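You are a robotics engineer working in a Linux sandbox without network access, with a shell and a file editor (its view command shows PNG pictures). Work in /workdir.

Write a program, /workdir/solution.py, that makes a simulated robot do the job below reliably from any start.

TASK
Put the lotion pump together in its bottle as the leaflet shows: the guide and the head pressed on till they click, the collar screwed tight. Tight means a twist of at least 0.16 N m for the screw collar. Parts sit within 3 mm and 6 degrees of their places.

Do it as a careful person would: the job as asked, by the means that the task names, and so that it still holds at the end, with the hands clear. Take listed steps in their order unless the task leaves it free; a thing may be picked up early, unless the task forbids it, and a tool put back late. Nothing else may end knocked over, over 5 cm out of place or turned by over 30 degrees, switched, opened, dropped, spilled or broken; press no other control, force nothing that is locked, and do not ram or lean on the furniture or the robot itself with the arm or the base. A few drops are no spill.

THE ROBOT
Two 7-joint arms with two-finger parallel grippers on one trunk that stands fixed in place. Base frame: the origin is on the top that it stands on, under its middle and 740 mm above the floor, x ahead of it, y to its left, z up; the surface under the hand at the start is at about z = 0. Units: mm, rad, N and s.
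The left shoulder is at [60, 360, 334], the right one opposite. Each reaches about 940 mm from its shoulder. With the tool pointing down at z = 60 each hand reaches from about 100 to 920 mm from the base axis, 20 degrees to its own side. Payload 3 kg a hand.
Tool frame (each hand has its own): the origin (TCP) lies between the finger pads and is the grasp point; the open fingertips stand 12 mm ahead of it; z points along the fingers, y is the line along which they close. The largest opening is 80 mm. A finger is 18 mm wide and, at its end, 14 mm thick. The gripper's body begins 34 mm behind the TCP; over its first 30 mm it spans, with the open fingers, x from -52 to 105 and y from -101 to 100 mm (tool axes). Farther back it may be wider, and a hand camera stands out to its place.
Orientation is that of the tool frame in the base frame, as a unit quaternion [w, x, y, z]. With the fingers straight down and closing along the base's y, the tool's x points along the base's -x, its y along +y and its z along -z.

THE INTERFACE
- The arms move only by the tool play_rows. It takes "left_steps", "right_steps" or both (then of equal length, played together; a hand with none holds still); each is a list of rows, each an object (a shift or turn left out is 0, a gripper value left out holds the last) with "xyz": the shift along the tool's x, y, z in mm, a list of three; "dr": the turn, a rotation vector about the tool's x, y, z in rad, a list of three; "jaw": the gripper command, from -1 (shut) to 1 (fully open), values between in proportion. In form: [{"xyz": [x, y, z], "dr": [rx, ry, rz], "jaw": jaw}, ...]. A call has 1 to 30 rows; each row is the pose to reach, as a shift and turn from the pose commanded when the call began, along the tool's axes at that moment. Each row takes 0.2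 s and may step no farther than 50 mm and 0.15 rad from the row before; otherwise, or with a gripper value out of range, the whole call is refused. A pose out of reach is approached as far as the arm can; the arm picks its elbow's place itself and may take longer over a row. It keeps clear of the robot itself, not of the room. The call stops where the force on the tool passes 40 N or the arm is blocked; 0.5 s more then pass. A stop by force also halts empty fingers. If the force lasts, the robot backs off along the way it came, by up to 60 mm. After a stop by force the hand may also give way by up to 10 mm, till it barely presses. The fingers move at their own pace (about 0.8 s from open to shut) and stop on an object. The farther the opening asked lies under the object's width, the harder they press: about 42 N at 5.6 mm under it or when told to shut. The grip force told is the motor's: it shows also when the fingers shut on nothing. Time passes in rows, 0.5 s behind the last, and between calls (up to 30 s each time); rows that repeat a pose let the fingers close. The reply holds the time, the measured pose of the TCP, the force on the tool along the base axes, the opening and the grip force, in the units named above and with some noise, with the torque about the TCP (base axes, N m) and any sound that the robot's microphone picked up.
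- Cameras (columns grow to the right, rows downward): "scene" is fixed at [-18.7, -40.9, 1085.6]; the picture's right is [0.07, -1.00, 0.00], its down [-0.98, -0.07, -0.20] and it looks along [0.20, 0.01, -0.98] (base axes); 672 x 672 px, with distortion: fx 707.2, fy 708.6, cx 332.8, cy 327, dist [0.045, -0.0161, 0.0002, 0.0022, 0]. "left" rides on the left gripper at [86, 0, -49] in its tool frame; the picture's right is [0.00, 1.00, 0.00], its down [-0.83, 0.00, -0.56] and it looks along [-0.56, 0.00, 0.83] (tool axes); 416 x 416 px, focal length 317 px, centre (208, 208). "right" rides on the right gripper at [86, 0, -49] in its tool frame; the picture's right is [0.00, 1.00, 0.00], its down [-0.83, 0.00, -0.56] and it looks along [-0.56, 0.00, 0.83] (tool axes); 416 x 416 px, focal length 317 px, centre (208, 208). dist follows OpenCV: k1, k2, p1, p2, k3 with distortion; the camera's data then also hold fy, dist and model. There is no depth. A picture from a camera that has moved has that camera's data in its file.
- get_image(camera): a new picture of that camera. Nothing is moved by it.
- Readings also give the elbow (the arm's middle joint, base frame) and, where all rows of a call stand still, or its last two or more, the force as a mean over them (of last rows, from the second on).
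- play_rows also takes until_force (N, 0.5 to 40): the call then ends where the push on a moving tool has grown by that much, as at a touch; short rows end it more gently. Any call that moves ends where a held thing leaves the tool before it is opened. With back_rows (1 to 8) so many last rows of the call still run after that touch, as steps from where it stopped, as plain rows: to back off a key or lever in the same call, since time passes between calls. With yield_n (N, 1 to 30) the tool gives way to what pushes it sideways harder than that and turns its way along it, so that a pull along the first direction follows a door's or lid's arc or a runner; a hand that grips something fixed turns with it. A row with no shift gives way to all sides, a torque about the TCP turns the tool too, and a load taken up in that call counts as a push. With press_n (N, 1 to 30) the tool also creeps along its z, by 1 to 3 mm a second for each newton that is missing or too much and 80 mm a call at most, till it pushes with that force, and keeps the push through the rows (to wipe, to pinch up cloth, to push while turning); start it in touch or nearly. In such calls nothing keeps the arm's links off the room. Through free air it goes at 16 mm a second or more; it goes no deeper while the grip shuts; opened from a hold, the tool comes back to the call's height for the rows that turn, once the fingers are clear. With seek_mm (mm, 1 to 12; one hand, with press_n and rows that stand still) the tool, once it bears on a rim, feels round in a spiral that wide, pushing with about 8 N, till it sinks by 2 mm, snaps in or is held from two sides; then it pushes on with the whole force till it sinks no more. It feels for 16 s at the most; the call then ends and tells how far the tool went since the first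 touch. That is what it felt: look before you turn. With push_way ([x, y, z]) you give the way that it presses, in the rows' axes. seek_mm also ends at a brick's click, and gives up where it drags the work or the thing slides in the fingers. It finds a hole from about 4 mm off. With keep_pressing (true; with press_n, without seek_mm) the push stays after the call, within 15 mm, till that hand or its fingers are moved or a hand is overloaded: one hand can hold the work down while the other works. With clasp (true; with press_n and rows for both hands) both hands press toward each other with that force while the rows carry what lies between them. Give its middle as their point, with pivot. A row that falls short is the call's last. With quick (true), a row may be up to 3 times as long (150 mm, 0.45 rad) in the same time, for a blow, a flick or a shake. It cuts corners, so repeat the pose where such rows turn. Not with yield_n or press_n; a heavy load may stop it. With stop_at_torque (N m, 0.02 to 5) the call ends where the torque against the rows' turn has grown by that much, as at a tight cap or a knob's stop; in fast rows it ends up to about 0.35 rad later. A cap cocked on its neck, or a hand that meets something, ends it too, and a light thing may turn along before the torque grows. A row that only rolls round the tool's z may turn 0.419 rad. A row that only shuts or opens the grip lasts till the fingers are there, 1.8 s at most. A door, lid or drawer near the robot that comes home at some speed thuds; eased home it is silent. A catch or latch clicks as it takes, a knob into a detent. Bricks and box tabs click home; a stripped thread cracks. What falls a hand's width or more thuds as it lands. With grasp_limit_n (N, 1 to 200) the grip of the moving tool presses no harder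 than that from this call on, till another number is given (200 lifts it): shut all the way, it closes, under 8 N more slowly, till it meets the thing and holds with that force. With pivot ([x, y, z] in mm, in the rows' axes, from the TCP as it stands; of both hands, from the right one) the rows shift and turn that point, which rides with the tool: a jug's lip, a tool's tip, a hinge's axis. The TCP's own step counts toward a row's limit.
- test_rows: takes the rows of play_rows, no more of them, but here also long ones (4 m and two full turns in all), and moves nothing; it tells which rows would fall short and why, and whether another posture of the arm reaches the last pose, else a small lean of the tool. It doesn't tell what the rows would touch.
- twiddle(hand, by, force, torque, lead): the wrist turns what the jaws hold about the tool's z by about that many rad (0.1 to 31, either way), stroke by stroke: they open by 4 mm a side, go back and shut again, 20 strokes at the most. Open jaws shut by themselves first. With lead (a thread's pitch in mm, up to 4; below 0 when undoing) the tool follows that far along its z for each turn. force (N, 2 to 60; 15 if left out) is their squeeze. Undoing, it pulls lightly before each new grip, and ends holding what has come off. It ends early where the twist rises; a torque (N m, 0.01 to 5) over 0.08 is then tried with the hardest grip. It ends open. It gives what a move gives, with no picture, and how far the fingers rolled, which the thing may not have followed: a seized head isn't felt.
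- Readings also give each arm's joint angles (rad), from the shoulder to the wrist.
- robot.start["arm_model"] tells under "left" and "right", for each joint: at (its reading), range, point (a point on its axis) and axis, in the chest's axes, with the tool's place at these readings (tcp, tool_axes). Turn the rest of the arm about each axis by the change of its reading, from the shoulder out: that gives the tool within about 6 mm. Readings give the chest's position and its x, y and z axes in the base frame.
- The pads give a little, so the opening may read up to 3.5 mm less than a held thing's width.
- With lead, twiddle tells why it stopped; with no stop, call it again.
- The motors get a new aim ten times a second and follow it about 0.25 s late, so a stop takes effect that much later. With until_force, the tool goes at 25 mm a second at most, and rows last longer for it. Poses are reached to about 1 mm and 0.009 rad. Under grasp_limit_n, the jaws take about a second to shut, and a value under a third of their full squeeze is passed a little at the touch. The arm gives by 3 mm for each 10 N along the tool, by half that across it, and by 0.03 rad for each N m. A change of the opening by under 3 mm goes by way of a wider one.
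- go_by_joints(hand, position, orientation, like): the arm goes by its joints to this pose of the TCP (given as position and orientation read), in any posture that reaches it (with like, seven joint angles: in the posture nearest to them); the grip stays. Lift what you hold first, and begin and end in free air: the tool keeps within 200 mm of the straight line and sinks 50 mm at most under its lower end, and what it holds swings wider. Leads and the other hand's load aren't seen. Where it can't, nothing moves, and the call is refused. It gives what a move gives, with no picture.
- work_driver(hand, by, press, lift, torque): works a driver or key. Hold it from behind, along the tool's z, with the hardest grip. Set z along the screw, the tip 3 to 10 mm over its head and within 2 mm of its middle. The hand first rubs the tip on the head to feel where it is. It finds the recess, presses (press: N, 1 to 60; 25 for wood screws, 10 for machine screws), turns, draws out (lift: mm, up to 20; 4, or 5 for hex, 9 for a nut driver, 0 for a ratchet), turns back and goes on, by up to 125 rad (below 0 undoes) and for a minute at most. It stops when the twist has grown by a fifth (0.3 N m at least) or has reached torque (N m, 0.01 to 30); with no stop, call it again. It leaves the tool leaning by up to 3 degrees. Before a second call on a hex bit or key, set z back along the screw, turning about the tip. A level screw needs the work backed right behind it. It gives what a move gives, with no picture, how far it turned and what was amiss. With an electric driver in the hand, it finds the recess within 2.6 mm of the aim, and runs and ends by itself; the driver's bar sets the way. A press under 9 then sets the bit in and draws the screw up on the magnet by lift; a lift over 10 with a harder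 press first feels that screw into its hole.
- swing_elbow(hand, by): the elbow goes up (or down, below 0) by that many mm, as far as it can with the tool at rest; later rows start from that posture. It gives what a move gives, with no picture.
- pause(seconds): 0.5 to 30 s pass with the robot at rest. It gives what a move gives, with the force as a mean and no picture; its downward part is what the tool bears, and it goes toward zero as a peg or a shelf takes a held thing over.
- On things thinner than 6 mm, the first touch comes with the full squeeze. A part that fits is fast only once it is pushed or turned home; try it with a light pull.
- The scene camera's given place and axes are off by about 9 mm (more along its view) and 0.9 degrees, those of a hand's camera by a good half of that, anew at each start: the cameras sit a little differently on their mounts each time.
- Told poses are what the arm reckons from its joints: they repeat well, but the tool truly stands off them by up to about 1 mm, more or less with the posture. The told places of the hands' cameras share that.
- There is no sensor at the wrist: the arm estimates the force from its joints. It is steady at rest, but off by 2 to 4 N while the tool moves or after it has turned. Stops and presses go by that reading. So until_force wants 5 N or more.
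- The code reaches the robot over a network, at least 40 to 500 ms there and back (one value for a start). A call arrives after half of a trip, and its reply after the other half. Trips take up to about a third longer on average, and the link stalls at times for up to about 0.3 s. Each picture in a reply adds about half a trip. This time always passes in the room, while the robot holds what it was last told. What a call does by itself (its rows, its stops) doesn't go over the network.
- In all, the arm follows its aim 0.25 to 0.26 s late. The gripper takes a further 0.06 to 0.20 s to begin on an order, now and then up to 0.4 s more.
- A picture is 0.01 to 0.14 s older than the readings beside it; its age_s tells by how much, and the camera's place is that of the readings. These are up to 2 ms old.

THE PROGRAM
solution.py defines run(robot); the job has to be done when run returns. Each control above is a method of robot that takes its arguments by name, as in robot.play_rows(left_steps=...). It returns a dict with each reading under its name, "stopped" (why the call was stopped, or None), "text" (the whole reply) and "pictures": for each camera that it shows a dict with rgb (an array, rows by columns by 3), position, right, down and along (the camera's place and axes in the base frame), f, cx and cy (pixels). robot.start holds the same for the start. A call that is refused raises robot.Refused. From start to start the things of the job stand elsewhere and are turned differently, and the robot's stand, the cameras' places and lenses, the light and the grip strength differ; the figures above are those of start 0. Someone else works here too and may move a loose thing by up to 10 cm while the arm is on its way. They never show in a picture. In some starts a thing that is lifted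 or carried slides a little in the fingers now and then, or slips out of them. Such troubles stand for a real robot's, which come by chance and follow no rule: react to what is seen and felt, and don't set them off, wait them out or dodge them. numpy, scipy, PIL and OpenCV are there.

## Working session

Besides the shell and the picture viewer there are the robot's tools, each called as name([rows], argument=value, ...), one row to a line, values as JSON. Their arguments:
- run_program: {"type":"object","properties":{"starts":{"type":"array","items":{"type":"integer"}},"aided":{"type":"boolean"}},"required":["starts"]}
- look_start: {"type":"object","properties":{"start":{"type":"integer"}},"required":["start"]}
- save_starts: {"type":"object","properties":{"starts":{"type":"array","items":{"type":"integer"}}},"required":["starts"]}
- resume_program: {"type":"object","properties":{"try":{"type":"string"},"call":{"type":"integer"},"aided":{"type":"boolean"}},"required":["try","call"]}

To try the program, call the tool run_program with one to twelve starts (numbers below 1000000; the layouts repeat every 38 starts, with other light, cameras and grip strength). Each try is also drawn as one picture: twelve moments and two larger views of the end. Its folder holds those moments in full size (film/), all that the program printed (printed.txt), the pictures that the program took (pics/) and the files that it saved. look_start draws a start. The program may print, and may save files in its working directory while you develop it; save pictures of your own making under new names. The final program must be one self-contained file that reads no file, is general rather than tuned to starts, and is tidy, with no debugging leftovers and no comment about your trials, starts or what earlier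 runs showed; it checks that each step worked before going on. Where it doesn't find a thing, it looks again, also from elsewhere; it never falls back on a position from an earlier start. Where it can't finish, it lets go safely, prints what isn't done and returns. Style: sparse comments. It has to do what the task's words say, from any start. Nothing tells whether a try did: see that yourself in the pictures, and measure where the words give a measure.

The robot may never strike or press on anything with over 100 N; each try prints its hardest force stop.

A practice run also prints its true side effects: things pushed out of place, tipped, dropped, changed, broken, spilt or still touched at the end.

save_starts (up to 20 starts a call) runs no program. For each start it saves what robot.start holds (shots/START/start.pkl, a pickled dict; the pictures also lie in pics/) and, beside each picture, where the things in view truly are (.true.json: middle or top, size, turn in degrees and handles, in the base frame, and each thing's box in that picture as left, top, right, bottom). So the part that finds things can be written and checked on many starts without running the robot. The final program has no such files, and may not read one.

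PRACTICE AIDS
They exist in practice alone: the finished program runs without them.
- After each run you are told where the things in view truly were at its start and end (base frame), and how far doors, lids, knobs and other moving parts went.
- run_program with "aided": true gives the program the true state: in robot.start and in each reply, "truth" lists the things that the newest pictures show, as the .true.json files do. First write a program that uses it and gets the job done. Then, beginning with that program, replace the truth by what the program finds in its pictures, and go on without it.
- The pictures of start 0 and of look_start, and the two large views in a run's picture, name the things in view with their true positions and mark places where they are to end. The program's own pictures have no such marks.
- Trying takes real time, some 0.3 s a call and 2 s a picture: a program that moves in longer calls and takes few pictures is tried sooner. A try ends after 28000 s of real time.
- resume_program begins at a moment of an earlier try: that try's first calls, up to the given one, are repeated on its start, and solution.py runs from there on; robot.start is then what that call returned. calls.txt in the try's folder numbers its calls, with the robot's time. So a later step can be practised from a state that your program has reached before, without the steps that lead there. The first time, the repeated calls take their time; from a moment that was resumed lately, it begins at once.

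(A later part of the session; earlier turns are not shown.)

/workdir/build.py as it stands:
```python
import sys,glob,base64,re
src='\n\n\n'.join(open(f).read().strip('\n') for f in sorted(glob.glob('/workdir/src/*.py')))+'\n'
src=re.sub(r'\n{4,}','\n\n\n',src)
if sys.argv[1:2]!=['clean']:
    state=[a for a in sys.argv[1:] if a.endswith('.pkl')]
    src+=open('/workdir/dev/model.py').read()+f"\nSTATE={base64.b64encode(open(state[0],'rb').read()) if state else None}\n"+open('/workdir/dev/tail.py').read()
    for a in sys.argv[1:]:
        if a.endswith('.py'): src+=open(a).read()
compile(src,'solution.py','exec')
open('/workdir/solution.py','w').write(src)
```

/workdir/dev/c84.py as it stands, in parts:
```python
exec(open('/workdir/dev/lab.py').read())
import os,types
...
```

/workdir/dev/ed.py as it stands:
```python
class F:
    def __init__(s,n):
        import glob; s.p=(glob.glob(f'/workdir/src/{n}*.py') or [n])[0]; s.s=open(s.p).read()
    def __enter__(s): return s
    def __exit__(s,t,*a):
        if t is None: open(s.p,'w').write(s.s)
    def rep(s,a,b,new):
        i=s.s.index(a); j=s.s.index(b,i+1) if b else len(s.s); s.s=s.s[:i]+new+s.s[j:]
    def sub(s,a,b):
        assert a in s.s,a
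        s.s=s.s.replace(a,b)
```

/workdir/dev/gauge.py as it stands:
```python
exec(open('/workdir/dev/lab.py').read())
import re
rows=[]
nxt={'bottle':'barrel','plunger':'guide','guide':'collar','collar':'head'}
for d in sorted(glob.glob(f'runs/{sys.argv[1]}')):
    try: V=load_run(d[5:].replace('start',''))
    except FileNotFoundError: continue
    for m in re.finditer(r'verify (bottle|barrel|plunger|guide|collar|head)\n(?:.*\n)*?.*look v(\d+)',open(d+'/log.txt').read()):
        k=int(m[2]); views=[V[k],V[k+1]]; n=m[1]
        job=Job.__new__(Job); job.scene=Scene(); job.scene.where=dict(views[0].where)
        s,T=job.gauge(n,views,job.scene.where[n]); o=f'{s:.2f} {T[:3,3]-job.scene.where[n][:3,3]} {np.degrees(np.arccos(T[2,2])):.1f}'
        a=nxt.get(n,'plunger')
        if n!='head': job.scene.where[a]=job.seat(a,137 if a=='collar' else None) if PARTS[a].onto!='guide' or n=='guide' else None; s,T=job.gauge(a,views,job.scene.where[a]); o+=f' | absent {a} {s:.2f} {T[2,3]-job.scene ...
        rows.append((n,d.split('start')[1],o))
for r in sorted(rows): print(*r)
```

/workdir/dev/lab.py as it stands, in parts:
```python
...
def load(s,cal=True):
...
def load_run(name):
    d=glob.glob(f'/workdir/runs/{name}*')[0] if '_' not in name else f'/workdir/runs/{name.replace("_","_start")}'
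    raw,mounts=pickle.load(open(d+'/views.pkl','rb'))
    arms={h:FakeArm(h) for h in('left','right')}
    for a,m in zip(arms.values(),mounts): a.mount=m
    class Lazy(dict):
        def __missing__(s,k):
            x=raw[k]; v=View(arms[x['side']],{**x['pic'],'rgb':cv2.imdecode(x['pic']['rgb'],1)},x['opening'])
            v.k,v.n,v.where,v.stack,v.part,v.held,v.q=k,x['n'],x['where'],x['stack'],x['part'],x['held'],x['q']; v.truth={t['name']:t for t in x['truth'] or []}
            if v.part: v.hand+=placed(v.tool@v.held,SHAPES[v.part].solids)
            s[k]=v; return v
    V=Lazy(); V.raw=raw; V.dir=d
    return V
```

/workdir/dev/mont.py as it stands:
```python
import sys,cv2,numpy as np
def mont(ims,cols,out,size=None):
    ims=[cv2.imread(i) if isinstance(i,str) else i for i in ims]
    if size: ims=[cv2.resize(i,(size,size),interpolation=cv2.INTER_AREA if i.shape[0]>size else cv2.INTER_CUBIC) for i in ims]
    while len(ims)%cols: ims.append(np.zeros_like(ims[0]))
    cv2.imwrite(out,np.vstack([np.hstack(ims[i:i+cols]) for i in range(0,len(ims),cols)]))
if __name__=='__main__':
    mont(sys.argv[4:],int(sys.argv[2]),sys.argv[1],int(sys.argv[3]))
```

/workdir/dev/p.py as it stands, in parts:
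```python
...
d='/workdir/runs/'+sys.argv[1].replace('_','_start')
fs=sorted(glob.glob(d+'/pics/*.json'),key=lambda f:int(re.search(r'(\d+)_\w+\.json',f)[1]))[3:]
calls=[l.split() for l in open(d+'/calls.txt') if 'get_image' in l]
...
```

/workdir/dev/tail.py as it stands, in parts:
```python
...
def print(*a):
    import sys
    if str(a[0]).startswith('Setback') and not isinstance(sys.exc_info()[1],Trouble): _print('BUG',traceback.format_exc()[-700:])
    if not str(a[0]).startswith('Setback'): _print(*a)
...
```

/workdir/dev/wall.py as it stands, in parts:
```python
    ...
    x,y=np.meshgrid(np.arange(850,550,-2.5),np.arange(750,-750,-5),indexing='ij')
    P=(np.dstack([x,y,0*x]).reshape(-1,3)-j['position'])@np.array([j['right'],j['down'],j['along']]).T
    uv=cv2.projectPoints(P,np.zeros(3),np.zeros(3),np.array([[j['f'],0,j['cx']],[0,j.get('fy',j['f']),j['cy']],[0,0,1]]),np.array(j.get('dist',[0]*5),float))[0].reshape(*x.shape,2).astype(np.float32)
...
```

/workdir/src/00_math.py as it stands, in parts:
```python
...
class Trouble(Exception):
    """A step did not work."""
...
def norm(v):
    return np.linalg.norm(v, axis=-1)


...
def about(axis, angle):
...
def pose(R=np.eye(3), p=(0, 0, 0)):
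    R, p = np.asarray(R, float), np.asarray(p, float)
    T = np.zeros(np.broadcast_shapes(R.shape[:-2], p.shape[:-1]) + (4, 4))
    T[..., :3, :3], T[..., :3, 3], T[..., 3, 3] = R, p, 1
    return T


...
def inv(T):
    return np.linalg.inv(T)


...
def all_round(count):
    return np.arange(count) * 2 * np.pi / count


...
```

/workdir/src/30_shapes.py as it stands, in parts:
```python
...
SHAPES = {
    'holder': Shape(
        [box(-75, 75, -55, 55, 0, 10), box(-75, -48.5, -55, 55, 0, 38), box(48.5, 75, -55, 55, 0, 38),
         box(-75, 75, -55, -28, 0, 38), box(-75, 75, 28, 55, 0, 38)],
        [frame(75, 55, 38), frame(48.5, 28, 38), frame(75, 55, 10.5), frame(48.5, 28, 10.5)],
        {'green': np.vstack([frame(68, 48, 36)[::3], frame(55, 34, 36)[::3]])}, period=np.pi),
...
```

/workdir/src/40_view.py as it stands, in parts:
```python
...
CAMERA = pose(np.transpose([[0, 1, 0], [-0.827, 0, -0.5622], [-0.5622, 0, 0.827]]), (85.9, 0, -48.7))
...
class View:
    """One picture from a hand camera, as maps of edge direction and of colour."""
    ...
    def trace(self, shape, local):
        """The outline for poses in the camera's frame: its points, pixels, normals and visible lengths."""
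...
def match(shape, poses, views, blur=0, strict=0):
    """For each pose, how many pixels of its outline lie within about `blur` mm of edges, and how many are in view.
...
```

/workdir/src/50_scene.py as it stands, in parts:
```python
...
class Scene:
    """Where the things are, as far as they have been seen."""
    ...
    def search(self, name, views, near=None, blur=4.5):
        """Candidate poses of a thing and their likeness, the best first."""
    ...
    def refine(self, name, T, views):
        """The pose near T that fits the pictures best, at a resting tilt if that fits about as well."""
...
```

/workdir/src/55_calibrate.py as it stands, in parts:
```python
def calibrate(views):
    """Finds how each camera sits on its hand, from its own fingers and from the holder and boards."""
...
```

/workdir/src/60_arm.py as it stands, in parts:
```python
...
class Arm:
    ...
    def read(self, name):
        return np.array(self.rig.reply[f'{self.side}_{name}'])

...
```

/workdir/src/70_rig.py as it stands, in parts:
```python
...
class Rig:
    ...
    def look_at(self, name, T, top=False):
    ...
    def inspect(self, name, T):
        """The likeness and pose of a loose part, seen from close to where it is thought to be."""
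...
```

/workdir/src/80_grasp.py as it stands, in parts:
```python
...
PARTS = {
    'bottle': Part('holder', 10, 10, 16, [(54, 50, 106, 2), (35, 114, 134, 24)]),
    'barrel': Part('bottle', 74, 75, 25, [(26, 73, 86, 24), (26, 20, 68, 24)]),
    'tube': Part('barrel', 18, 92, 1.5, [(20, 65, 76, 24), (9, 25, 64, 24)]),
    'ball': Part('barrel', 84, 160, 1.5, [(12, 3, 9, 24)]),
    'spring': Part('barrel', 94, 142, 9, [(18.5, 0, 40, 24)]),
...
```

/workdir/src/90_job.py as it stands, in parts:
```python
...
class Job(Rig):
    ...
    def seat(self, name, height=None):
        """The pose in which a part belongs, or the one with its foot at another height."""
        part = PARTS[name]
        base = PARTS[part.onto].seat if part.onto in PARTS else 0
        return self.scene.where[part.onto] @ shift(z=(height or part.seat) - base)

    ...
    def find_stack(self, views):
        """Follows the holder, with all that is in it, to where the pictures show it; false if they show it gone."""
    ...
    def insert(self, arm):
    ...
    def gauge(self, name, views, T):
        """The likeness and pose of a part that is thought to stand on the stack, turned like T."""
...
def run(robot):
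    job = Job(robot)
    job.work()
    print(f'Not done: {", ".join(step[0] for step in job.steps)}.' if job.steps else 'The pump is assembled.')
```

```bash
cd /workdir && cat dev/lab.py && cat > dev/clean.py <<'E'
exec(open('/workdir/dev/lab.py').read())
import re, json
class A_:
    def __init__(s,side): s.side=side; s.mount=CAMERA
def load_clean(run, cal=True):
    d='/workdir/runs/'+run.replace('_','_start')
    fs=sorted(glob.glob(d+'/pics/*.json'),key=lambda f:int(re.search(r'(\d+)_\w+\.json',f)[1]))[3:]
    arms={s:A_(s) for s in ('left','right')}
    sides=[re.search(r'_(\w+)\.json',f.split('/')[-1])[1] for f in fs]
    def mk(k,opening):
        j=json.load(open(fs[k])); j['rgb']=cv2.imread(fs[k][:-4]+'png')[...,::-1].copy()
        return View(arms[sides[k]],j,opening)
    n1=sides.index('right')
    poss=[json.load(open(f))['position'] for f in fs[:20]]
    n2=next(k+1 for k in range(n1+1,20) if norm(np.subtract(poss[k],poss[k-1]))<2)
    V=[mk(k,25 if k in (n1-1,n2-1) else 80) for k in range(n2)]
    if cal: calibrate(V)
    return V,mk
E
cat > dev/t5.py <<'E'
exec(open('/workdir/dev/clean.py').read())
V,mk=load_clean('056_223')
job=Job.__new__(Job); job.scene=sc=Scene()
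sc.where['holder']=sc.refine('holder',sc.search('holder',V)[0][0],V)
print(sc.where['holder'][:3,3])
job.stack=['holder']
for n in ('bottle','tube','barrel','ball','spring'):
    try: sc.where[n]=job.seat(n)
    except KeyError: sc.where['barrel']=job.seat('barrel'); sc.where[n]=job.seat(n)
    job.stack.append(n)
views=[mk(65,26),mk(66,26)]
print(job.find_stack(views),sc.where['holder'][:3,3])
sc.where['plunger']=job.seat('plunger')
s,T=job.gauge('plunger',views,sc.where['plunger']); print(s,T[:3,3],sc.where['plunger'][:3,3],T[2,2])
sh=SHAPES['plunger']
for P in (T,sc.where['plunger']):
  for v in views: print(match(sh,P[None],[v]),match(sh,P[None],[v],strict=1))
ims=[]
for v in views:
    _,px,_,L=v.trace(sh,(inv(v.T)@T)[None]); c=px[0].mean(); S=6
    im=cv2.warpAffine(v.rgb[...,::-1],np.array([[S,0,300-S*c.real],[0,S,300-S*c.imag]]),(600,600),flags=cv2.INTER_CUBIC)
    for p,l in zip(px[0],L[0]):
        if l>0: cv2.circle(im,(int(300+S*(p-c).real),int(300+S*(p-c).imag)),2,(0,0,255),-1)
    ims.append(im)
cv2.imwrite('/tmp/a.png',np.hstack(ims))
E
python3 dev/t5.py
```

```text
import sys,pickle,glob,time
sys.path.insert(0,'/workdir/dev')
from mont import mont
for f in sorted(glob.glob('/workdir/src/*.py')): exec(compile(open(f).read(),f,'exec'))
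np.set_printoptions(precision=2,suppress=True,linewidth=200)
TRUE={'holder':'bottle holder','bottle':'oblong lotion bottle','barrel':'pump barrel','tube':'dip tube','ball':'steel valve ball','spring':'pump spring','plunger':'pump plunger','guide':'stem guide','collar':'screw collar','head':'pump head','leaflet':'lotion pump leaflet','small board':'small pump parts board','large board':'large pump parts board'}
SETS=[0,1,2,3,4,5,6,7,8,9,10,11,13,14,15,16,20,23,26,27,30,31,33,36,100,103]
class FakeArm:
    def __init__(s,side): s.side=side; s.mount=CAMERA.copy()
def load(s,cal=True):
    raw,truth=pickle.load(open(f'/workdir/data/{s}.pkl','rb'))
    arms={h:FakeArm(h) for h in('left','right')}
    if cal:
        try:
            for h,m in pickle.load(open(f'/workdir/data/mount{s}.pkl','rb')).items(): arms[h].mount=m
        except FileNotFoundError: pass
    views=[]
    for x in raw:
        v=View(arms[x['side']],x['pic'],x['opening']); v.tag=x['tag']; v.truth={t['name']:t for t in x.get('truth') or []}; v.q=x.get('q'); views.append(v)
    first=dict(truth)
    for v in views[::-1]: first.update(v.truth)
    return arms,views,first
def true_pose(n,t):
    c=np.array(t['centre']); y=np.radians(t['yaw']); z=t['foot_top_z'][0]
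    if n=='leaflet': return pose(about(2,y+np.pi/2),[c[0],c[1],0])@shift(-96.5)
    T=pose(about(2,y),[c[0],c[1],z])
    return T@shift(-20.5) if n=='head' else T
def draw(v,items,crop=None,size=416,gain=True):
    """items: (shape, world pose); crop: (centre3d, radius mm)"""
    im=v.rgb[...,::-1].astype(np.float32)
    c=v.centre; k=size/416
    if crop is not None:
        p=apply(inv(v.T),crop[0]); c=v.pixel(p); k=size/(2*crop[1]*v.focus/max(p[2],20))
    M=np.array([[k,0,size/2-k*c.real],[0,k,size/2-k*c.imag]])
    im=cv2.warpAffine(im,M,(size,size),flags=cv2.INTER_CUBIC)
    im=(255*(im/max(np.quantile(im,0.99),30)).clip(0,1)**0.7).astype(np.uint8).copy()
    for i,(sh,T) in enumerate(items):
        _,px,n,l=(a[0] for a in v.trace(sh,(inv(v.T)@T)[None]))
        for p,nn,ll in zip(px,n,l):
            if ll>0:
                q=(p-c)*k+size/2*(1+1j); d=nn*1j*min(ll*k*0.25,4)
                cv2.line(im,(int((q-d).real*16),int((q-d).imag*16)),(int((q+d).real*16),int((q+d).imag*16)),[(0,0,255),(255,0,255),(0,255,255)][i%3],1,cv2.LINE_AA,4)
    return im
def label(im,t):
    cv2.putText(im,str(t),(3,14),0,0.45,(0,255,0),1,cv2.LINE_AA); return im
def load_run(name):
    d=glob.glob(f'/workdir/runs/{name}*')[0] if '_' not in name else f'/workdir/runs/{name.replace("_","_start")}'
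    raw,mounts=pickle.load(open(d+'/views.pkl','rb'))
    arms={h:FakeArm(h) for h in('left','right')}
    for a,m in zip(arms.values(),mounts): a.mount=m
    class Lazy(dict):
        def __missing__(s,k):
            x=raw[k]; v=View(arms[x['side']],{**x['pic'],'rgb':cv2.imdecode(x['pic']['rgb'],1)},x['opening'])
            v.k,v.n,v.where,v.stack,v.part,v.held,v.q=k,x['n'],x['where'],x['stack'],x['part'],x['held'],x['q']; v.truth={t['name']:t for t in x['truth'] or []}
            if v.part: v.hand+=placed(v.tool@v.held,SHAPES[v.part].solids)
            s[k]=v; return v
    V=Lazy(); V.raw=raw; V.dir=d
    return V
[ 292.98 -114.78    0.6 ]
True [ 293.4  -115.74    0.3 ]
0.27593607004110865 [ 294.51 -115.3   133.82] [ 293.4  -115.74  134.3 ] 0.9996773038889669
(array([75.5]), array([151.12])) (array([54.16]), array([151.12]))
(array([67.8]), array([146.23])) (array([44.44]), array([146.23]))
(array([72.11]), array([133.57])) (array([52.55]), array([133.57]))
(array([62.84]), array([139.32])) (array([40.35]), array([139.32]))
```

View /tmp/a.png

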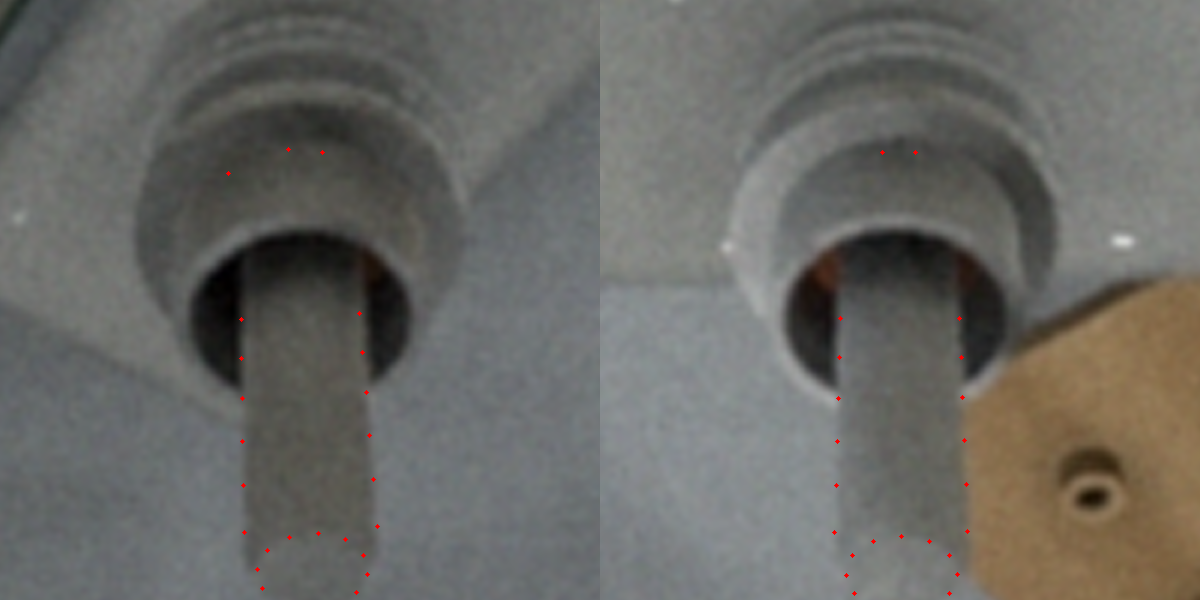

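```bash
cd /workdir && ls runs/*/views.pkl | wc -l && ls runs/*/views.pkl | cut -d/ -f2 | cut -d_ -f1 | uniq -c | tr '\n' ' '; nproc; (for r in 044 055 043 042; do python3 dev/gauge.py "${r}_*" > /tmp/g$r.txt 2>&1 & done; wait); cat /tmp/g0*.txt | awk '{print $1,$3,$(NF-2),$(NF-1)}' | sort | awk '{a[$1]=a[$1]" "$2; b[$1]=b[$1]" "$4} END{for(k in a){print k": "a[k]; print "   absent next:" b[k]}}'
```

```text
88
      1 028       1 032      11 034       3 035       2 036       8 037      12 038       1 039       4 040       1 041      11 042      10 043      10 044       1 052       1 053       1 054      10 055 2
barrel:  0.50 0.51 0.52 0.52 0.54 0.54 0.55 0.56 0.56 0.56 0.57 0.57 0.57 0.58 0.58 0.59 0.59 0.59 0.59 0.60 0.60 0.61 0.61 0.62 0.62 0.62 0.62 0.62 0.62 0.63 0.63 0.63 0.64 0.64 0.64 0.65 0.65 0.65 0.67 0.68
   absent next: 0.13 0.02 -0.01 0.00 0.01 0.05 0.08 -0.01 0.06 0.14 -0.03 0.03 0.05 0.05 0.09 -0.00 0.02 0.07 0.11 -0.03 0.04 0.05 0.11 -0.02 -0.03 0.05 0.05 0.05 0.06 0.10 0.12 0.12 -0.02 0.06 0.11 0.08 0.10 0.15 0.03 0.09
guide:  0.44 0.48 0.48 0.49 0.50 0.52 0.53 0.53 0.53 0.54 0.54 0.54 0.54 0.55 0.56 0.56 0.56 0.57 0.57 0.57 0.58 0.58 0.59 0.59 0.59 0.59 0.59 0.59 0.60 0.61 0.62 0.62 0.62 0.64 0.64 0.64 0.67 0.72 0.74
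   absent next: 0.15 0.07 0.10 0.06 0.09 0.09 0.10 0.14 0.15 0.09 0.10 0.12 0.14 0.10 0.06 0.10 0.19 0.08 0.08 0.18 0.12 0.13 0.09 0.11 0.13 0.14 0.16 0.16 0.09 0.11 0.09 0.09 0.17 0.08 0.10 0.13 0.10 0.11 0.09
plunger:  0.32 0.37 0.37 0.38 0.43 0.43 0.44 0.45 0.45 0.45 0.46 0.46 0.46 0.46 0.47 0.47 0.48 0.49 0.49 0.50 0.50 0.50 0.51 0.52 0.52 0.53 0.54 0.54 0.54 0.55 0.55 0.55 0.56 0.57 0.59 0.59 0.60 0.60 0.65
   absent next: 0.12 0.11 0.11 0.15 0.13 0.20 0.15 0.12 0.13 0.14 0.08 0.11 0.13 0.17 0.14 0.15 0.14 0.10 0.12 0.13 0.13 0.19 0.21 0.10 0.19 0.12 0.08 0.14 0.15 0.13 0.17 0.21 0.12 0.17 0.11 0.16 0.09 0.14 0.16
head:  0.36 0.38 0.42 0.44 0.44 0.44 0.46 0.47 0.48 0.48 0.49 0.50 0.50 0.50 0.50 0.51 0.51 0.51 0.51 0.52 0.52 0.52 0.52 0.52 0.52 0.52 0.53 0.53 0.53 0.54 0.55 0.55 0.56 0.57 0.57 0.57 0.59 0.62 0.63
   absent next: -1.39] -1.73] -1.11] -0.79] -1.88] -2.55] -1.15] -0.96] 0.08] ] 1.45] -1.71] -1.14] -1.87] -1.72] -0.84] -0.34] -0.84] -1.23] -0.43] ] -2.03] -0.69] -1.04] -0.94] -1.28] -1.75] -1.28] -0.99] ] -0.14] -1.08] -0.71] -2.91] -0.69] -0.92] -0.68] -1.91] -1.84]
bottle:  0.06 0.49 0.50 0.51 0.52 0.52 0.53 0.54 0.54 0.54 0.56 0.57 0.58 0.58 0.58 0.58 0.58 0.58 0.59 0.59 0.59 0.60 0.60 0.61 0.61 0.61 0.61 0.62 0.62 0.62 0.62 0.62 0.63 0.63 0.63 0.64 0.64 0.64 0.64 0.64 0.67
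   absent next: 0.08 0.15 0.10 0.08 0.10 0.10 0.09 0.07 0.09 0.11 0.15 0.13 0.07 0.08 0.09 0.10 0.13 0.14 0.07 0.09 0.13 0.11 0.13 0.06 0.10 0.12 0.13 0.06 0.07 0.08 0.11 0.13 0.09 0.12 0.16 0.11 0.11 0.11 0.13 0.15 0.12
collar:  0.46 0.46 0.48 0.50 0.50 0.51 0.51 0.51 0.51 0.51 0.51 0.52 0.52 0.52 0.52 0.53 0.53 0.53 0.53 0.53 0.54 0.54 0.55 0.55 0.55 0.56 0.56 0.56 0.56 0.57 0.57 0.58 0.58 0.58 0.59 0.59 0.59 0.62 0.63
   absent next: 0.04 0.10 0.35 0.00 0.17 0.00 0.02 0.03 0.06 0.18 0.28 0.04 0.04 0.04 0.06 0.01 0.02 0.08 0.08 0.08 0.04 0.07 0.03 0.05 0.06 0.01 0.05 0.07 0.26 0.00 0.18 0.03 0.21 0.29 0.03 0.07 0.17 0.08 0.01
```

```bash
cd /workdir && grep -h '^collar' /tmp/g0*.txt | awk '$(NF-1)>0.16' ; grep -n -A4 'class Trouble\|class Refusal' src/*.py; sed -n 60,215p src/60_arm.py
```

```text
collar 53 0.50 [-0.74  1.81 -2.16] 1.4 | absent head 0.17 48
collar 62 0.58 [ 0.21  0.28 -2.22] 0.9 | absent head 0.29 42
collar 102 0.51 [ 0.56 -0.22 -1.47] 0.7 | absent head 0.28 63
collar 82 0.57 [-0.27  0.25 -2.21] 0.8 | absent head 0.18 51
collar 92 0.58 [-0.36  1.83 -1.61] 1.0 | absent head 0.21 44
collar 111 0.59 [ 0.23 -1.17 -2.12] 0.6 | absent head 0.17 43
collar 214 0.51 [-0.22 -0.38  2.16] 0.4 | absent head 0.18 45
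collar 217 0.48 [ 0.72 -0.4  -2.06] 0.3 | absent head 0.35 49
collar 219 0.56 [-0.19  0.57 -1.51] 1.1 | absent head 0.26 49
src/00_math.py:18:class Trouble(Exception):
src/00_math.py-19-    """A step did not work."""
src/00_math.py-20-
src/00_math.py-21-
src/00_math.py:22:class Refusal(Trouble):
src/00_math.py-23-    """The robot did not take an order."""
src/00_math.py-24-
src/00_math.py-25-
src/00_math.py-26-def norm(v):
        return (0.12 * q[..., 2] ** 2 + 0.08 * q[..., 4] ** 2 + (0.08 / slack).max(-1)
                + 4 * np.maximum(1.05 - q[..., 3], 0) + 0.5 * np.maximum(np.abs(q[..., 1]) - 1, 0)
                + 6 * np.maximum(np.abs(q[..., 0] + q[..., 2]) - 2.8, 0))

    def plan(self, paths, solids, tip, margin=0.7, keep=5):
        """For each short path of tool poses, the best posture to begin it in and its cost."""
        if len(paths) > 120:
            halves = [self.plan(half, solids, tip, margin, keep) for half in np.array_split(paths, 2)]
            return [np.concatenate(values) for values in zip(*halves)]
        postures, costs = np.zeros((len(paths), 7)), np.full(len(paths), np.inf)
        q, index = self.chain.postures(paths[:, 0])
        travel = 0.12 * np.abs(q - self.q).max(-1, initial=0) + sum(norm(q - end) < 0.8 for end in self.dead_ends)
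        order = np.lexsort((self.strain(q) + travel, index))
        rank = np.arange(len(order)) - np.searchsorted(index[order], index[order])
        order = order[np.isin(rank, [0, 2, 5, 9, 14, 20, 28, 38][:keep])]
        first, index, travel = q[order], index[order], travel[order]
        q, worst = first, np.zeros(len(first))
        for step in range(paths.shape[1]):
            if step:
                q = self.chain.follow(q, paths[index, step])
            worst = np.maximum(worst, self.strain(q))
            fine = worst < 4
            fine[fine] = self.clearance(q[fine], solids, tip) > (margin if step else max(margin, 6))
            q, first, index, travel, worst = (v[fine] for v in (q, first, index, travel, worst))
        for k in np.argsort(-worst - travel):
            postures[index[k]], costs[index[k]] = first[k], worst[k] + travel[k]
        return postures, costs

    def can_slide(self, poses, solids):
        """Which of the nearby poses the tool can move to from where it is."""
        q = self.chain.follow(np.tile(self.q, (len(poses), 1)), poses, 5)
        fine = self.strain(q) < 5
        fine[fine] = self.clearance(q[fine], solids, self.tip) > 6
        return fine

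    def route(self, goal, solids, margin=22):
        """Postures leading to the goal, clear all the way: straight, or through two growing trees."""
        start, tip, chance = self.q, self.tip, self.rig.chance
        ends = self.clearance(np.array([start, goal]), solids, tip)

        def advance(a, b):
            """The last posture that is clear on the line from a to b."""
            q = np.linspace(a, b, int(np.abs(b - a).max() / 0.03) + 3)
            leeway = ends - 2 + margin ** 2 / 5 * np.abs(q[:, None] - [start, goal]).max(-1)
            return q[np.cumprod(self.clearance(q, solids, tip)[1:] > np.minimum(margin, leeway.min(-1))[1:]).sum()]

        def free(a, b):
            return np.allclose(advance(a, b), b)

        if free(start, goal):
            return [goal]
        trees = [[[start]], [[goal]]]
        for tree in trees:
            T = self.chain.tool(tree[0][0])
            for way in (EZ, -T[:3, 2], unit(EZ + EX), EX):
                path = tree[0]
                for rise in (40, 90, 150, 220):
                    q = self.chain.follow(path[-1], shift(*way * rise) @ T, 5)
                    if not (self.chain.slack(q) > 0.03 and free(path[-1], q)):
                        break
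                    path = path + [q]
                    tree.append(path)
        pairs = sorted(itertools.product(*trees), key=lambda pair: len(pair[0] + pair[1]))
        found = next((a + b[::-1] for a, b in pairs if free(a[-1], b[-1])), None)
        for attempt in range(0 if found else 700):
            aim = chance.dirichlet([0.5, 0.5, 0.3]) @ [start, goal, self.rest] + chance.normal(0, 0.25 + attempt / 900, 7)
            aim = aim.clip(self.chain.low + 0.1, self.chain.high - 0.1)
            for tree in trees[::1 - 2 * (attempt % 2)]:
                path = tree[np.argmin(norm((np.array([p[-1] for p in tree]) - aim) * [3, 3, 3, 3, 1, 1, 1]))]
                aim = advance(path[-1], aim)
                tree.append(path + [aim])
            if np.allclose(trees[0][-1][-1], trees[1][-1][-1]):
                found = trees[0][-1] + trees[1][-1][-2::-1]
                break
        if not found and margin > 4:
            return self.route(goal, solids, margin / 2.7)
        if not found:
            self.dead_ends.append(goal)
            raise Trouble('no clear way for the arm')
        kept = [0]
        while kept[-1] < len(found) - 1:
            here = kept[-1]
            kept.append(next(k for k in range(len(found) - 1, here, -1) if k == here + 1 or free(found[here], found[k])))
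        return [found[k] for k in kept[1:]]

    def go(self, goal, solids):
        if np.abs(goal - self.q).max() > 0.004:
            for q in self.route(goal, solids):
                self.swing(q)
        self.haven = self.aim

    def swing(self, goal):
        """A straight move in joint space, in legs short enough for the robot to take them as they are."""
        line = self.chain.tool(np.linspace(self.q, goal, 21))[:, :3, 3]
        if (norm(line - np.linspace(line[0], line[-1], 21)).max() > 120
                or line[:, 2].min() < min(line[0, 2], line[-1, 2]) - 30):
            self.swing((self.q + goal) / 2)
            return self.swing(goal)
        T = self.chain.tool(goal)
        try:
            reply = self.rig.call('go_by_joints', hand=self.side, position=T[:3, 3].tolist(), like=goal.tolist(),
                                  orientation=np.roll(Rotation.from_matrix(T[:3, :3]).as_quat(), 1).tolist())
        except Refusal:
            if np.abs(goal - self.q).max() > 0.5:
                self.swing((self.q + goal) / 2)
                return self.swing(goal)
            return self.move(T)
        self.aim = self.haven = T
        if reply['stopped']:
            self.aim = self.haven = self.T
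            self.dead_ends.append(goal)
            raise Trouble(f"a move was stopped ({reply['stopped']})")

    def play(self, rows, **options):
        return self.rig.call('play_rows', **{f'{self.side}_steps': rows}, **options)

    def rows(self, T, stride=20, pace=0.12):
        step = inv(self.aim) @ T
        d, w = step[:3, 3], turn_of(step[:3, :3])
        count = min(int(max(norm(d) / stride, norm(w) / pace)) + 1, 30)
        return [{'xyz': (d * k / count).tolist(), 'dr': (w * k / count).tolist()} for k in range(1, count + 1)]

    def can_reach(self, T):
        return 'fall short' not in self.rig.call('test_rows', **{f'{self.side}_steps': self.rows(T)})['text']

    def move(self, T, stride=20, pace=0.12, **stops):
        """A straight move of the tool to the pose T; tells whether one of the stops ended it."""
        reply = self.play(self.rows(T, stride, pace), **stops)
        miss, short = self.T[:3, 3] - T[:3, 3], 'out of reach' in reply['text']
        self.aim = self.T if reply['stopped'] or short else shift(*miss[:2] / 4) @ T
        if reply['stopped'] and not stops or short and norm(pose_gap(self.T, T)) > 2:
            raise Trouble(f"a move fell short ({reply['stopped'] or 'out of reach'})")
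        return bool(reply['stopped'])

    def lift(self, height, stride=20):
        self.move(shift(z=height) @ self.aim, stride)

    def rise(self, solids, most):
        heights = np.arange(15, most + 1, 15)
        self.lift((heights * np.cumprod(self.can_slide(raised(self.aim, *heights), solids))).max())
        self.haven = self.aim

    def withdraw(self, solids, back=-EZ):
        """Takes the hand out of a tight place: upward, or more along the tool's way `back` where it would catch."""
        ways = unit(np.linspace(EZ, self.aim[:3, :3] @ back, 5))
        paths = pose(p=ways[:, None] * np.arange(4, 43, 2)[:, None]) @ self.aim
        risk = np.exp(-gap(solids, paths, np.vstack([PALM, self.tip]))).sum(1)
        self.haven = paths[np.argmin(risk + 0.1 * np.arange(5) - 5 * self.can_slide(paths[:, -1], solids)), -1]
        self.move(self.haven)
        self.rise(solids, 45)

    def grip(self, opening):
        self.play([{'jaw': float(np.clip(opening / 40 - 1, -1, 1))}])
        return self.opening
```

```bash
cd /workdir && cat src/80_grasp.py && sed -n 1,30p src/00_math.py
```

```text
# Choosing a hold. A part goes onto another; its foot ends at `seat` and is let go at `release` above the table.
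# `slack` is how far short of that it may stop. A grip is a width, its span along the axis and its number of sides.

Part = namedtuple('Part', 'onto seat release slack grips')
PARTS = {
    'bottle': Part('holder', 10, 10, 16, [(54, 50, 106, 2), (35, 114, 134, 24)]),
    'barrel': Part('bottle', 74, 75, 25, [(26, 73, 86, 24), (26, 20, 68, 24)]),
    'tube': Part('barrel', 18, 92, 1.5, [(20, 65, 76, 24), (9, 25, 64, 24)]),
    'ball': Part('barrel', 84, 160, 1.5, [(12, 3, 9, 24)]),
    'spring': Part('barrel', 94, 142, 9, [(18.5, 0, 40, 24)]),
    'plunger': Part('barrel', 134, 137, 14, [(12, 28, 62, 24), (20, 1, 12, 24)]),
    'guide': Part('plunger', 152, 152, 12, [(26, 8, 18, 24), (20.4, 0, 8, 24)]),
    'collar': Part('guide', 128, 137, 4, [(42.8, 0, 21, 24)]),
    'head': Part('plunger', 184, 184, 9, [(32, 15, 22, 24), (26, 0, 15, 24)]),
}
Hold = namedtuple('Hold', 'cost arm posture grasp way lift width ends')
SPARE = 11


def attitude(T):
    """The cost of a tool's slant: best is a little lean with the camera up."""
    lean = np.arctan2(T[..., 2, 0], -T[..., 2, 2])
    return 0.25 * np.abs(lean - 0.3) + 0.15 * (lean < 0)


def grasps(name, T, solids, goal, goal_solids, grip, fineness):
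    """Tool poses in the part's frame (a spin about its axis and the rest), the ways back from them, and their costs."""
    width, low, high, sides = grip
    lean, height, aside = grid(all_round(32) - np.pi, np.linspace(low - 10, high + 10, 31), np.arange(-4, 11, 2))
    G = pose(pointing(0, lean), np.c_[np.where(lean < 0, -aside, aside), 0 * aside, height])
    x, _, z = carried(inv(G), axis_spots(*np.arange(low + 0.25, high, 0.5))).T
    touch = 0.5 * ramp(np.maximum(np.abs(x), np.abs(z - 2)), 9.5, 7).sum(0)
    costs = 5 / (touch + 0.01) + attitude(goal @ G) + 0.03 * np.abs(aside) + 0.002 * (high - height)
    if sides == 2:  # Flat faces may also be gripped near their edge.
        G[:, 0, 3] += 28 * np.sign(lean) * (np.abs(lean) > 0.9)
    own = SHAPES[name].solids
    jaws, palm = np.vstack([fingers(width + 1), fingers(width + SPARE)]), PALM + [0, 0, 0, 2]
    hand = np.vstack([jaws, palm])
    fine = touch >= 3.5
    fine[fine] = (gap(own[:3], G[fine], hand) > 0) & (gap(goal_solids, goal @ G[fine], np.vstack([hand, fingers(width - 6)])) > 0.9)
    yaw, k = grid(all_round(sides * fineness if sides > 2 else 2), np.nonzero(fine)[0])
    spins, G, lean, costs = pose(about(2, yaw)), G[k], lean[k], costs[k]
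    for obstacles, spheres in ((TABLE, hand[::5]), (solids + placed(T, own[3:]), jaws), (solids, palm)):
        room = gap(obstacles, T @ spins @ G, spheres, 60)
        costs = costs + 0.4 * ramp(room, 6, 1) * (obstacles is not TABLE)
        spins, G, lean, yaw, costs = (v[room > 0.9] for v in (spins, G, lean, yaw, costs))
    order = np.argsort(costs)
    best = order[np.unique(np.c_[lean, yaw][order], True, axis=0)[1]]
    spins, G, costs = spins[best], G[best], costs[best]
    slants = np.linspace(-1.2, 1.2, 7)
    ways = about(1, slants) @ -EZ
    paths = (T @ spins @ G)[:, None, None] @ pose(p=ways[:, None] * [[10], [22], [35], [50]])
    room = np.minimum(gap(solids, paths, hand), 4 * gap(placed(T, own), paths, hand[len(jaws) // 2:]))
    costs = (costs + attitude(T @ spins @ G))[:, None] + 0.3 * np.abs(slants) + ramp(room[..., -1], 18, 6)
    costs[(room < [0.9, 1, 2, 6]).any(-1)] = np.inf
    fine = costs.min(1) < np.inf
    return spins[fine], G[fine], ways[costs.argmin(1)][fine], costs.min(1)[fine]


def misfit(name, ends, seat):
    """The cost of a part's turn about its axis: the bottle must suit the pocket, the nozzle had best run along it."""
    if seat is None:
        heights = carried(ends, SHAPES[name].corners)[..., 2]
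        return np.where(heights.min(-1) < -1, np.inf, heights.max(-1) / 15 * (name == 'head'))
    askew = np.abs(ends[..., :3, 0] @ seat[:3, 0]) < 0.999
    return np.where(askew, {'bottle': np.inf, 'head': 1.5}.get(name, 0), 0)


def staleness(tools, tried):
    """The cost of tool poses that are like ones which have failed."""
    return sum(3 * ramp(norm(tools[:, :3, 3] - T[:3, 3]) / 100 + norm(tools[:, :3, 1:3] - T[:3, 1:3]).sum(-1), 1.2, 0) for T in tried)


def cheapest(options):
    return min((option for option in options if option.cost < np.inf), key=lambda option: option.cost, default=None)


def choose_hold(rig, name, goals, rise, seat=None, fineness=1):
    """The cheapest way for either arm to take the part so that it can also bring it to one of the goals."""
    T, solids, holds = rig.scene.where[name], ROOM + rig.scene.solids([name]), []
    below = TABLE + rig.scene.solids(set(SHAPES) - set(rig.stack))
    lift = 8 + max(goals[0, 2, 3] + rise - 18 - T[2, 3], 0) * rig.stuck
    for grip in PARTS[name].grips:
        spins, G, ways, costs = grasps(name, T, solids, goals[0], TABLE if seat is None else below, grip, fineness)
        tools, tip = T @ spins @ G, fingers(grip[0] + SPARE)
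        costs += staleness(tools, rig.tried)
        paths = np.stack([shift(z=up) @ tools @ pose(p=back * ways) for up, back in ((0, 50), (0, 22), (0, 0), (lift, 0), (lift, 40))], 1)
        for arm in rig.arms:
            obstacles = rig.obstacles(arm, [name])
            postures, taking = arm.plan(paths, obstacles, tip, keep=2 + 3 * fineness)
            fine = np.nonzero(taking < np.inf)[0]
            if not len(fine):
                continue
            kinds, kind = np.unique(G[fine], return_inverse=True, axis=0)
            bringing = arm.plan(raised((goals @ kinds[:, None]).reshape(-1, 4, 4), rise, rise / 2, 0), obstacles, tip, keep=3)[1]
            ends = goals @ inv(spins[fine])[:, None]
            total = (costs + taking)[fine] + (bringing.reshape(len(kinds), -1)[kind] + misfit(name, ends, seat)).min(1)
            k = fine[total.argmin()]
            holds.append(Hold(total.min(), arm, postures[k], spins[k] @ G[k], ways[k], lift, grip[0], ends[total.argmin()]))
    return cheapest(holds) or fineness == 1 and choose_hold(rig, name, goals, rise, seat, 3)


def squeezed(held):
    """A part's pose in the hand once the pads have centred it."""
    axis, foot = held[:3, 2], held[:3, 3]
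    level = unit(axis * [1, 0, 1])
    return pose(turn_onto(axis, level) @ held[:3, :3], (foot - axis * (foot @ axis)) * [1, 0, 1] + level * (foot @ axis))
"""Assembles the lotion pump in its bottle. Lengths in mm, angles in rad, base frame."""
import copy
import itertools
from collections import namedtuple
from contextlib import suppress

import cv2
import numpy as np
from scipy.ndimage import map_coordinates, maximum_filter
from scipy.spatial.transform import Rotation
from scipy.special import softmax

EX, EY, EZ = np.eye(3)
ORIGIN = np.zeros(3)
DOWN = np.diag([-1.0, 1.0, -1.0])


class Trouble(Exception):
    """A step did not work."""


class Refusal(Trouble):
    """The robot did not take an order."""


def norm(v):
    return np.linalg.norm(v, axis=-1)


def unit(v):
```

```bash
cd /workdir && python3 - <<'E'
import sys; sys.path.insert(0,'dev')
from ed import F
with F('00') as f:
    f.sub('''    """The robot did not take an order."""
''','''    """The robot did not take an order."""


class OutOfSight(Trouble):
    """No camera can be brought to see a place."""
''')
with F('70') as f:
    f.sub("raise Trouble('there is no place to look from')","raise OutOfSight('there is no place to look from')")
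    f.sub("def look_at(self, name, T, top=False):","def look_at(self, name, T, top=False, count=2):")
    f.sub("4 * hidden.mean(-1), 2)","4 * hidden.mean(-1), count)")
    f.sub("else 0.3, []\n","else 0.3, [(0, None)]\n")
    f.sub("""                finds.append(self.inspect(name, lead))
""","""                with suppress(OutOfSight):
                    finds.append(self.inspect(name, lead))
""")
with F('90') as f:
    f.sub('''    def goals(self, name):
        """The poses at which the part is let go, and how far above them it clears the stack."""
        top = max(self.scene.where[part][2, 3] + SHAPES[part].height for part in self.stack)
        goal = self.seat(name, PARTS[name].release)
        return goal @ pose(about(2, all_round(24))), top - goal[2, 3]
''','''    def stack_top(self):
        return max(self.scene.where[part][2, 3] + SHAPES[part].height for part in self.stack)

    def goals(self, name):
        """The poses at which the part is let go, and how far above them it clears the stack."""
        goal = self.seat(name, PARTS[name].release)
        return goal @ pose(about(2, all_round(24))), self.stack_top() - goal[2, 3]
''')
    f.sub("np.arange(3, 70)","np.arange(3, self.stack_top() + 10 - T[2, 3])")
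    f.rep("            views = self.look_at(name, self.scene.where[name], top=True)\n","        if sign < doubt and not",'''            for count in (2, 4):
                views = self.look_at(name, self.scene.where[name], top=True, count=count)
                likeness, T = self.gauge(name, views, self.scene.where[name])
                sign, off = (likeness - 0.1) / 0.14, T[2, 3] - self.scene.where[name][2, 3]
                if abs(sign - 1) > 0.5:
                    break
''')
E
python3 build.py && grep -n "def verify" -A32 src/90_job.py
```

```text
306:    def verify(self, name):
307-        """Adds the part to the stack if it is seen to sit in its place."""
308-        doubt, self.stuck = 1 if self.released else 0.7, False
309-        self.scene.where[name] = self.seat(name, 137 if name == 'collar' else None)
310-        if name in ('tube', 'ball', 'spring'):
311-            yaw, lean, height = grid(all_round(20), (0.3, 0.6, 0.9), (130, 170))
312-            views = self.look_from(pointing(yaw, lean), self.seat(name, 160)[:3, 3] + np.outer(height, EZ), height / 100, 1)
313-            sign, off = bore_signs(views[0], self.scene.where['barrel'])[name], 0
314-        else:
315-            for count in (2, 4):
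316-                views = self.look_at(name, self.scene.where[name], top=True, count=count)
317-                likeness, T = self.gauge(name, views, self.scene.where[name])
318-                sign, off = (likeness - 0.1) / 0.14, T[2, 3] - self.scene.where[name][2, 3]
319-                if abs(sign - 1) > 0.5:
320-                    break
321-        if sign < doubt and not self.find_stack(views):
322-            self.survey()
323-            raise Trouble('the holder is no longer where it was seen')
324-        self.released = False
325-        if sign < doubt:
326-            del self.scene.where[name]
327-            raise Trouble(f'the {name} is not in its place')
328-        if off > (3.5 if name not in ('guide', 'head') or self.heard[-1:] == ['snap'] else 2):
329-            self.scene.where[name], self.stuck = T, True
330-            raise Trouble(f'the {name} sits too high')
331-        self.stack.append(name)
332-        self.find_stack(views)
333-
334-    def fetch(self, name):
335-        """Gets the part into a hand that can put it in, by way of the table where needed; None if it is not found."""
336-        for _ in range(5):
337-            if not (self.stuck and name in self.scene.where or self.locate(name)):
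338-                return None
```

run_program(starts=[223])

```text
start 223: the program ran to its end; ended at 816 s after 448 calls; force stops 0; side effects: none; picture: runs/057_start223/film.png
truly, at the start (base frame, mm): bottle holder middle [293.0, -115.0, 19.0], turned 145.0 degrees; oblong lotion bottle middle [470.0, -8.0, 71.0], turned -48.0 degrees; pump barrel middle [388.0, 136.0, 52.0], turned 13.0 degrees; dip tube middle [400.0, 205.0, 38.0], turned 68.0 degrees; steel valve ball middle [366.0, -437.0, 6.0], turned 148.0 degrees; pump spring middle [268.0, -306.0, 29.0], turned -63.0 degrees; pump plunger middle [32.0, -125.0, 31.0], turned -7.0 degrees; stem guide middle [411.0, -308.0, 9.0], turned 11.0 degrees; screw collar middle [186.0, 87.0, 18.0], turned -121.0 degrees; pump head middle [312.0, -502.0, 12.0], turned -176.0 degrees; lotion pump leaflet middle [573.0, -371.0, 133.0], turned -101.0 degrees; large pump parts board middle [305.0, 90.0, 20.0], turned -90.0 degrees; small pump parts board middle [295.0, -320.0, 11.0], turned -90.0 degrees
truly, at the end (base frame, mm): bottle holder middle [293.0, -115.0, 19.0], turned 139.0 degrees; oblong lotion bottle middle [293.0, -115.0, 77.0], turned -41.0 degrees; pump barrel middle [292.0, -115.0, 117.0], turned -12.0 degrees; stem guide middle [292.0, -115.0, 161.0], turned 30.0 degrees; screw collar middle [293.0, -115.0, 139.0], turned -133.0 degrees; pump head middle [310.0, -127.0, 196.0], turned -33.0 degrees
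The guide clicked.
The collar bore a twist of 0.59 N m.
The head clicked.
The pump is assembled.
 448  816.3 END head 1117s real 111 pics 264 MB
```

```bash
cd /workdir && grep -n "gauge\|verify" runs/057_start223/log.txt | cut -c1-170; python3 build.py clean; cp solution.py dev/final_v4.py
```

```text
109:  76  158.6 verify bottle
114:  80  164.9   = gauge bottle [v23,v24] T[ 292.5 -115.1   10.5]tilt0.0 -> [0.55,T[ 293.  -116.     9.9]tilt0.3]
163: 108  215.4 verify barrel
168: 112  220.9   = gauge barrel [v32,v33] T[ 293.4 -115.1   72.8]tilt0.0 -> [0.48,T[ 292.3 -115.    73.7]tilt1.0]
217: 140  270.8 verify tube
327: 212  402.7 verify ball
384: 247  457.7 verify spring
441: 282  516.5 verify plunger
447: 287  523.0   = gauge plunger [v81,v82] T[ 293.  -115.4  135.2]tilt0.0 -> [0.35,T[ 292.3 -116.1  133.6]tilt0.4]
506: 322  581.9 verify guide
511: 326  587.9   = gauge guide [v90,v91] T[ 292.8 -115.7  152.7]tilt0.0 -> [0.70,T[ 293.2 -116.4  151. ]tilt0.7]
562: 356  638.9 verify collar
567: 360  644.0   = gauge collar [v99,v100] T[ 293.5 -116.3  137.4]tilt0.0 -> [0.50,T[ 292.9 -115.6  135.4]tilt0.8]
693: 442  803.7 verify head
698: 446  810.2   = gauge head [v109,v110] T[ 293.  -116.2  184.4]tilt0.0 -> [0.56,T[ 291.6 -114.8  183.9]tilt1.7]
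```

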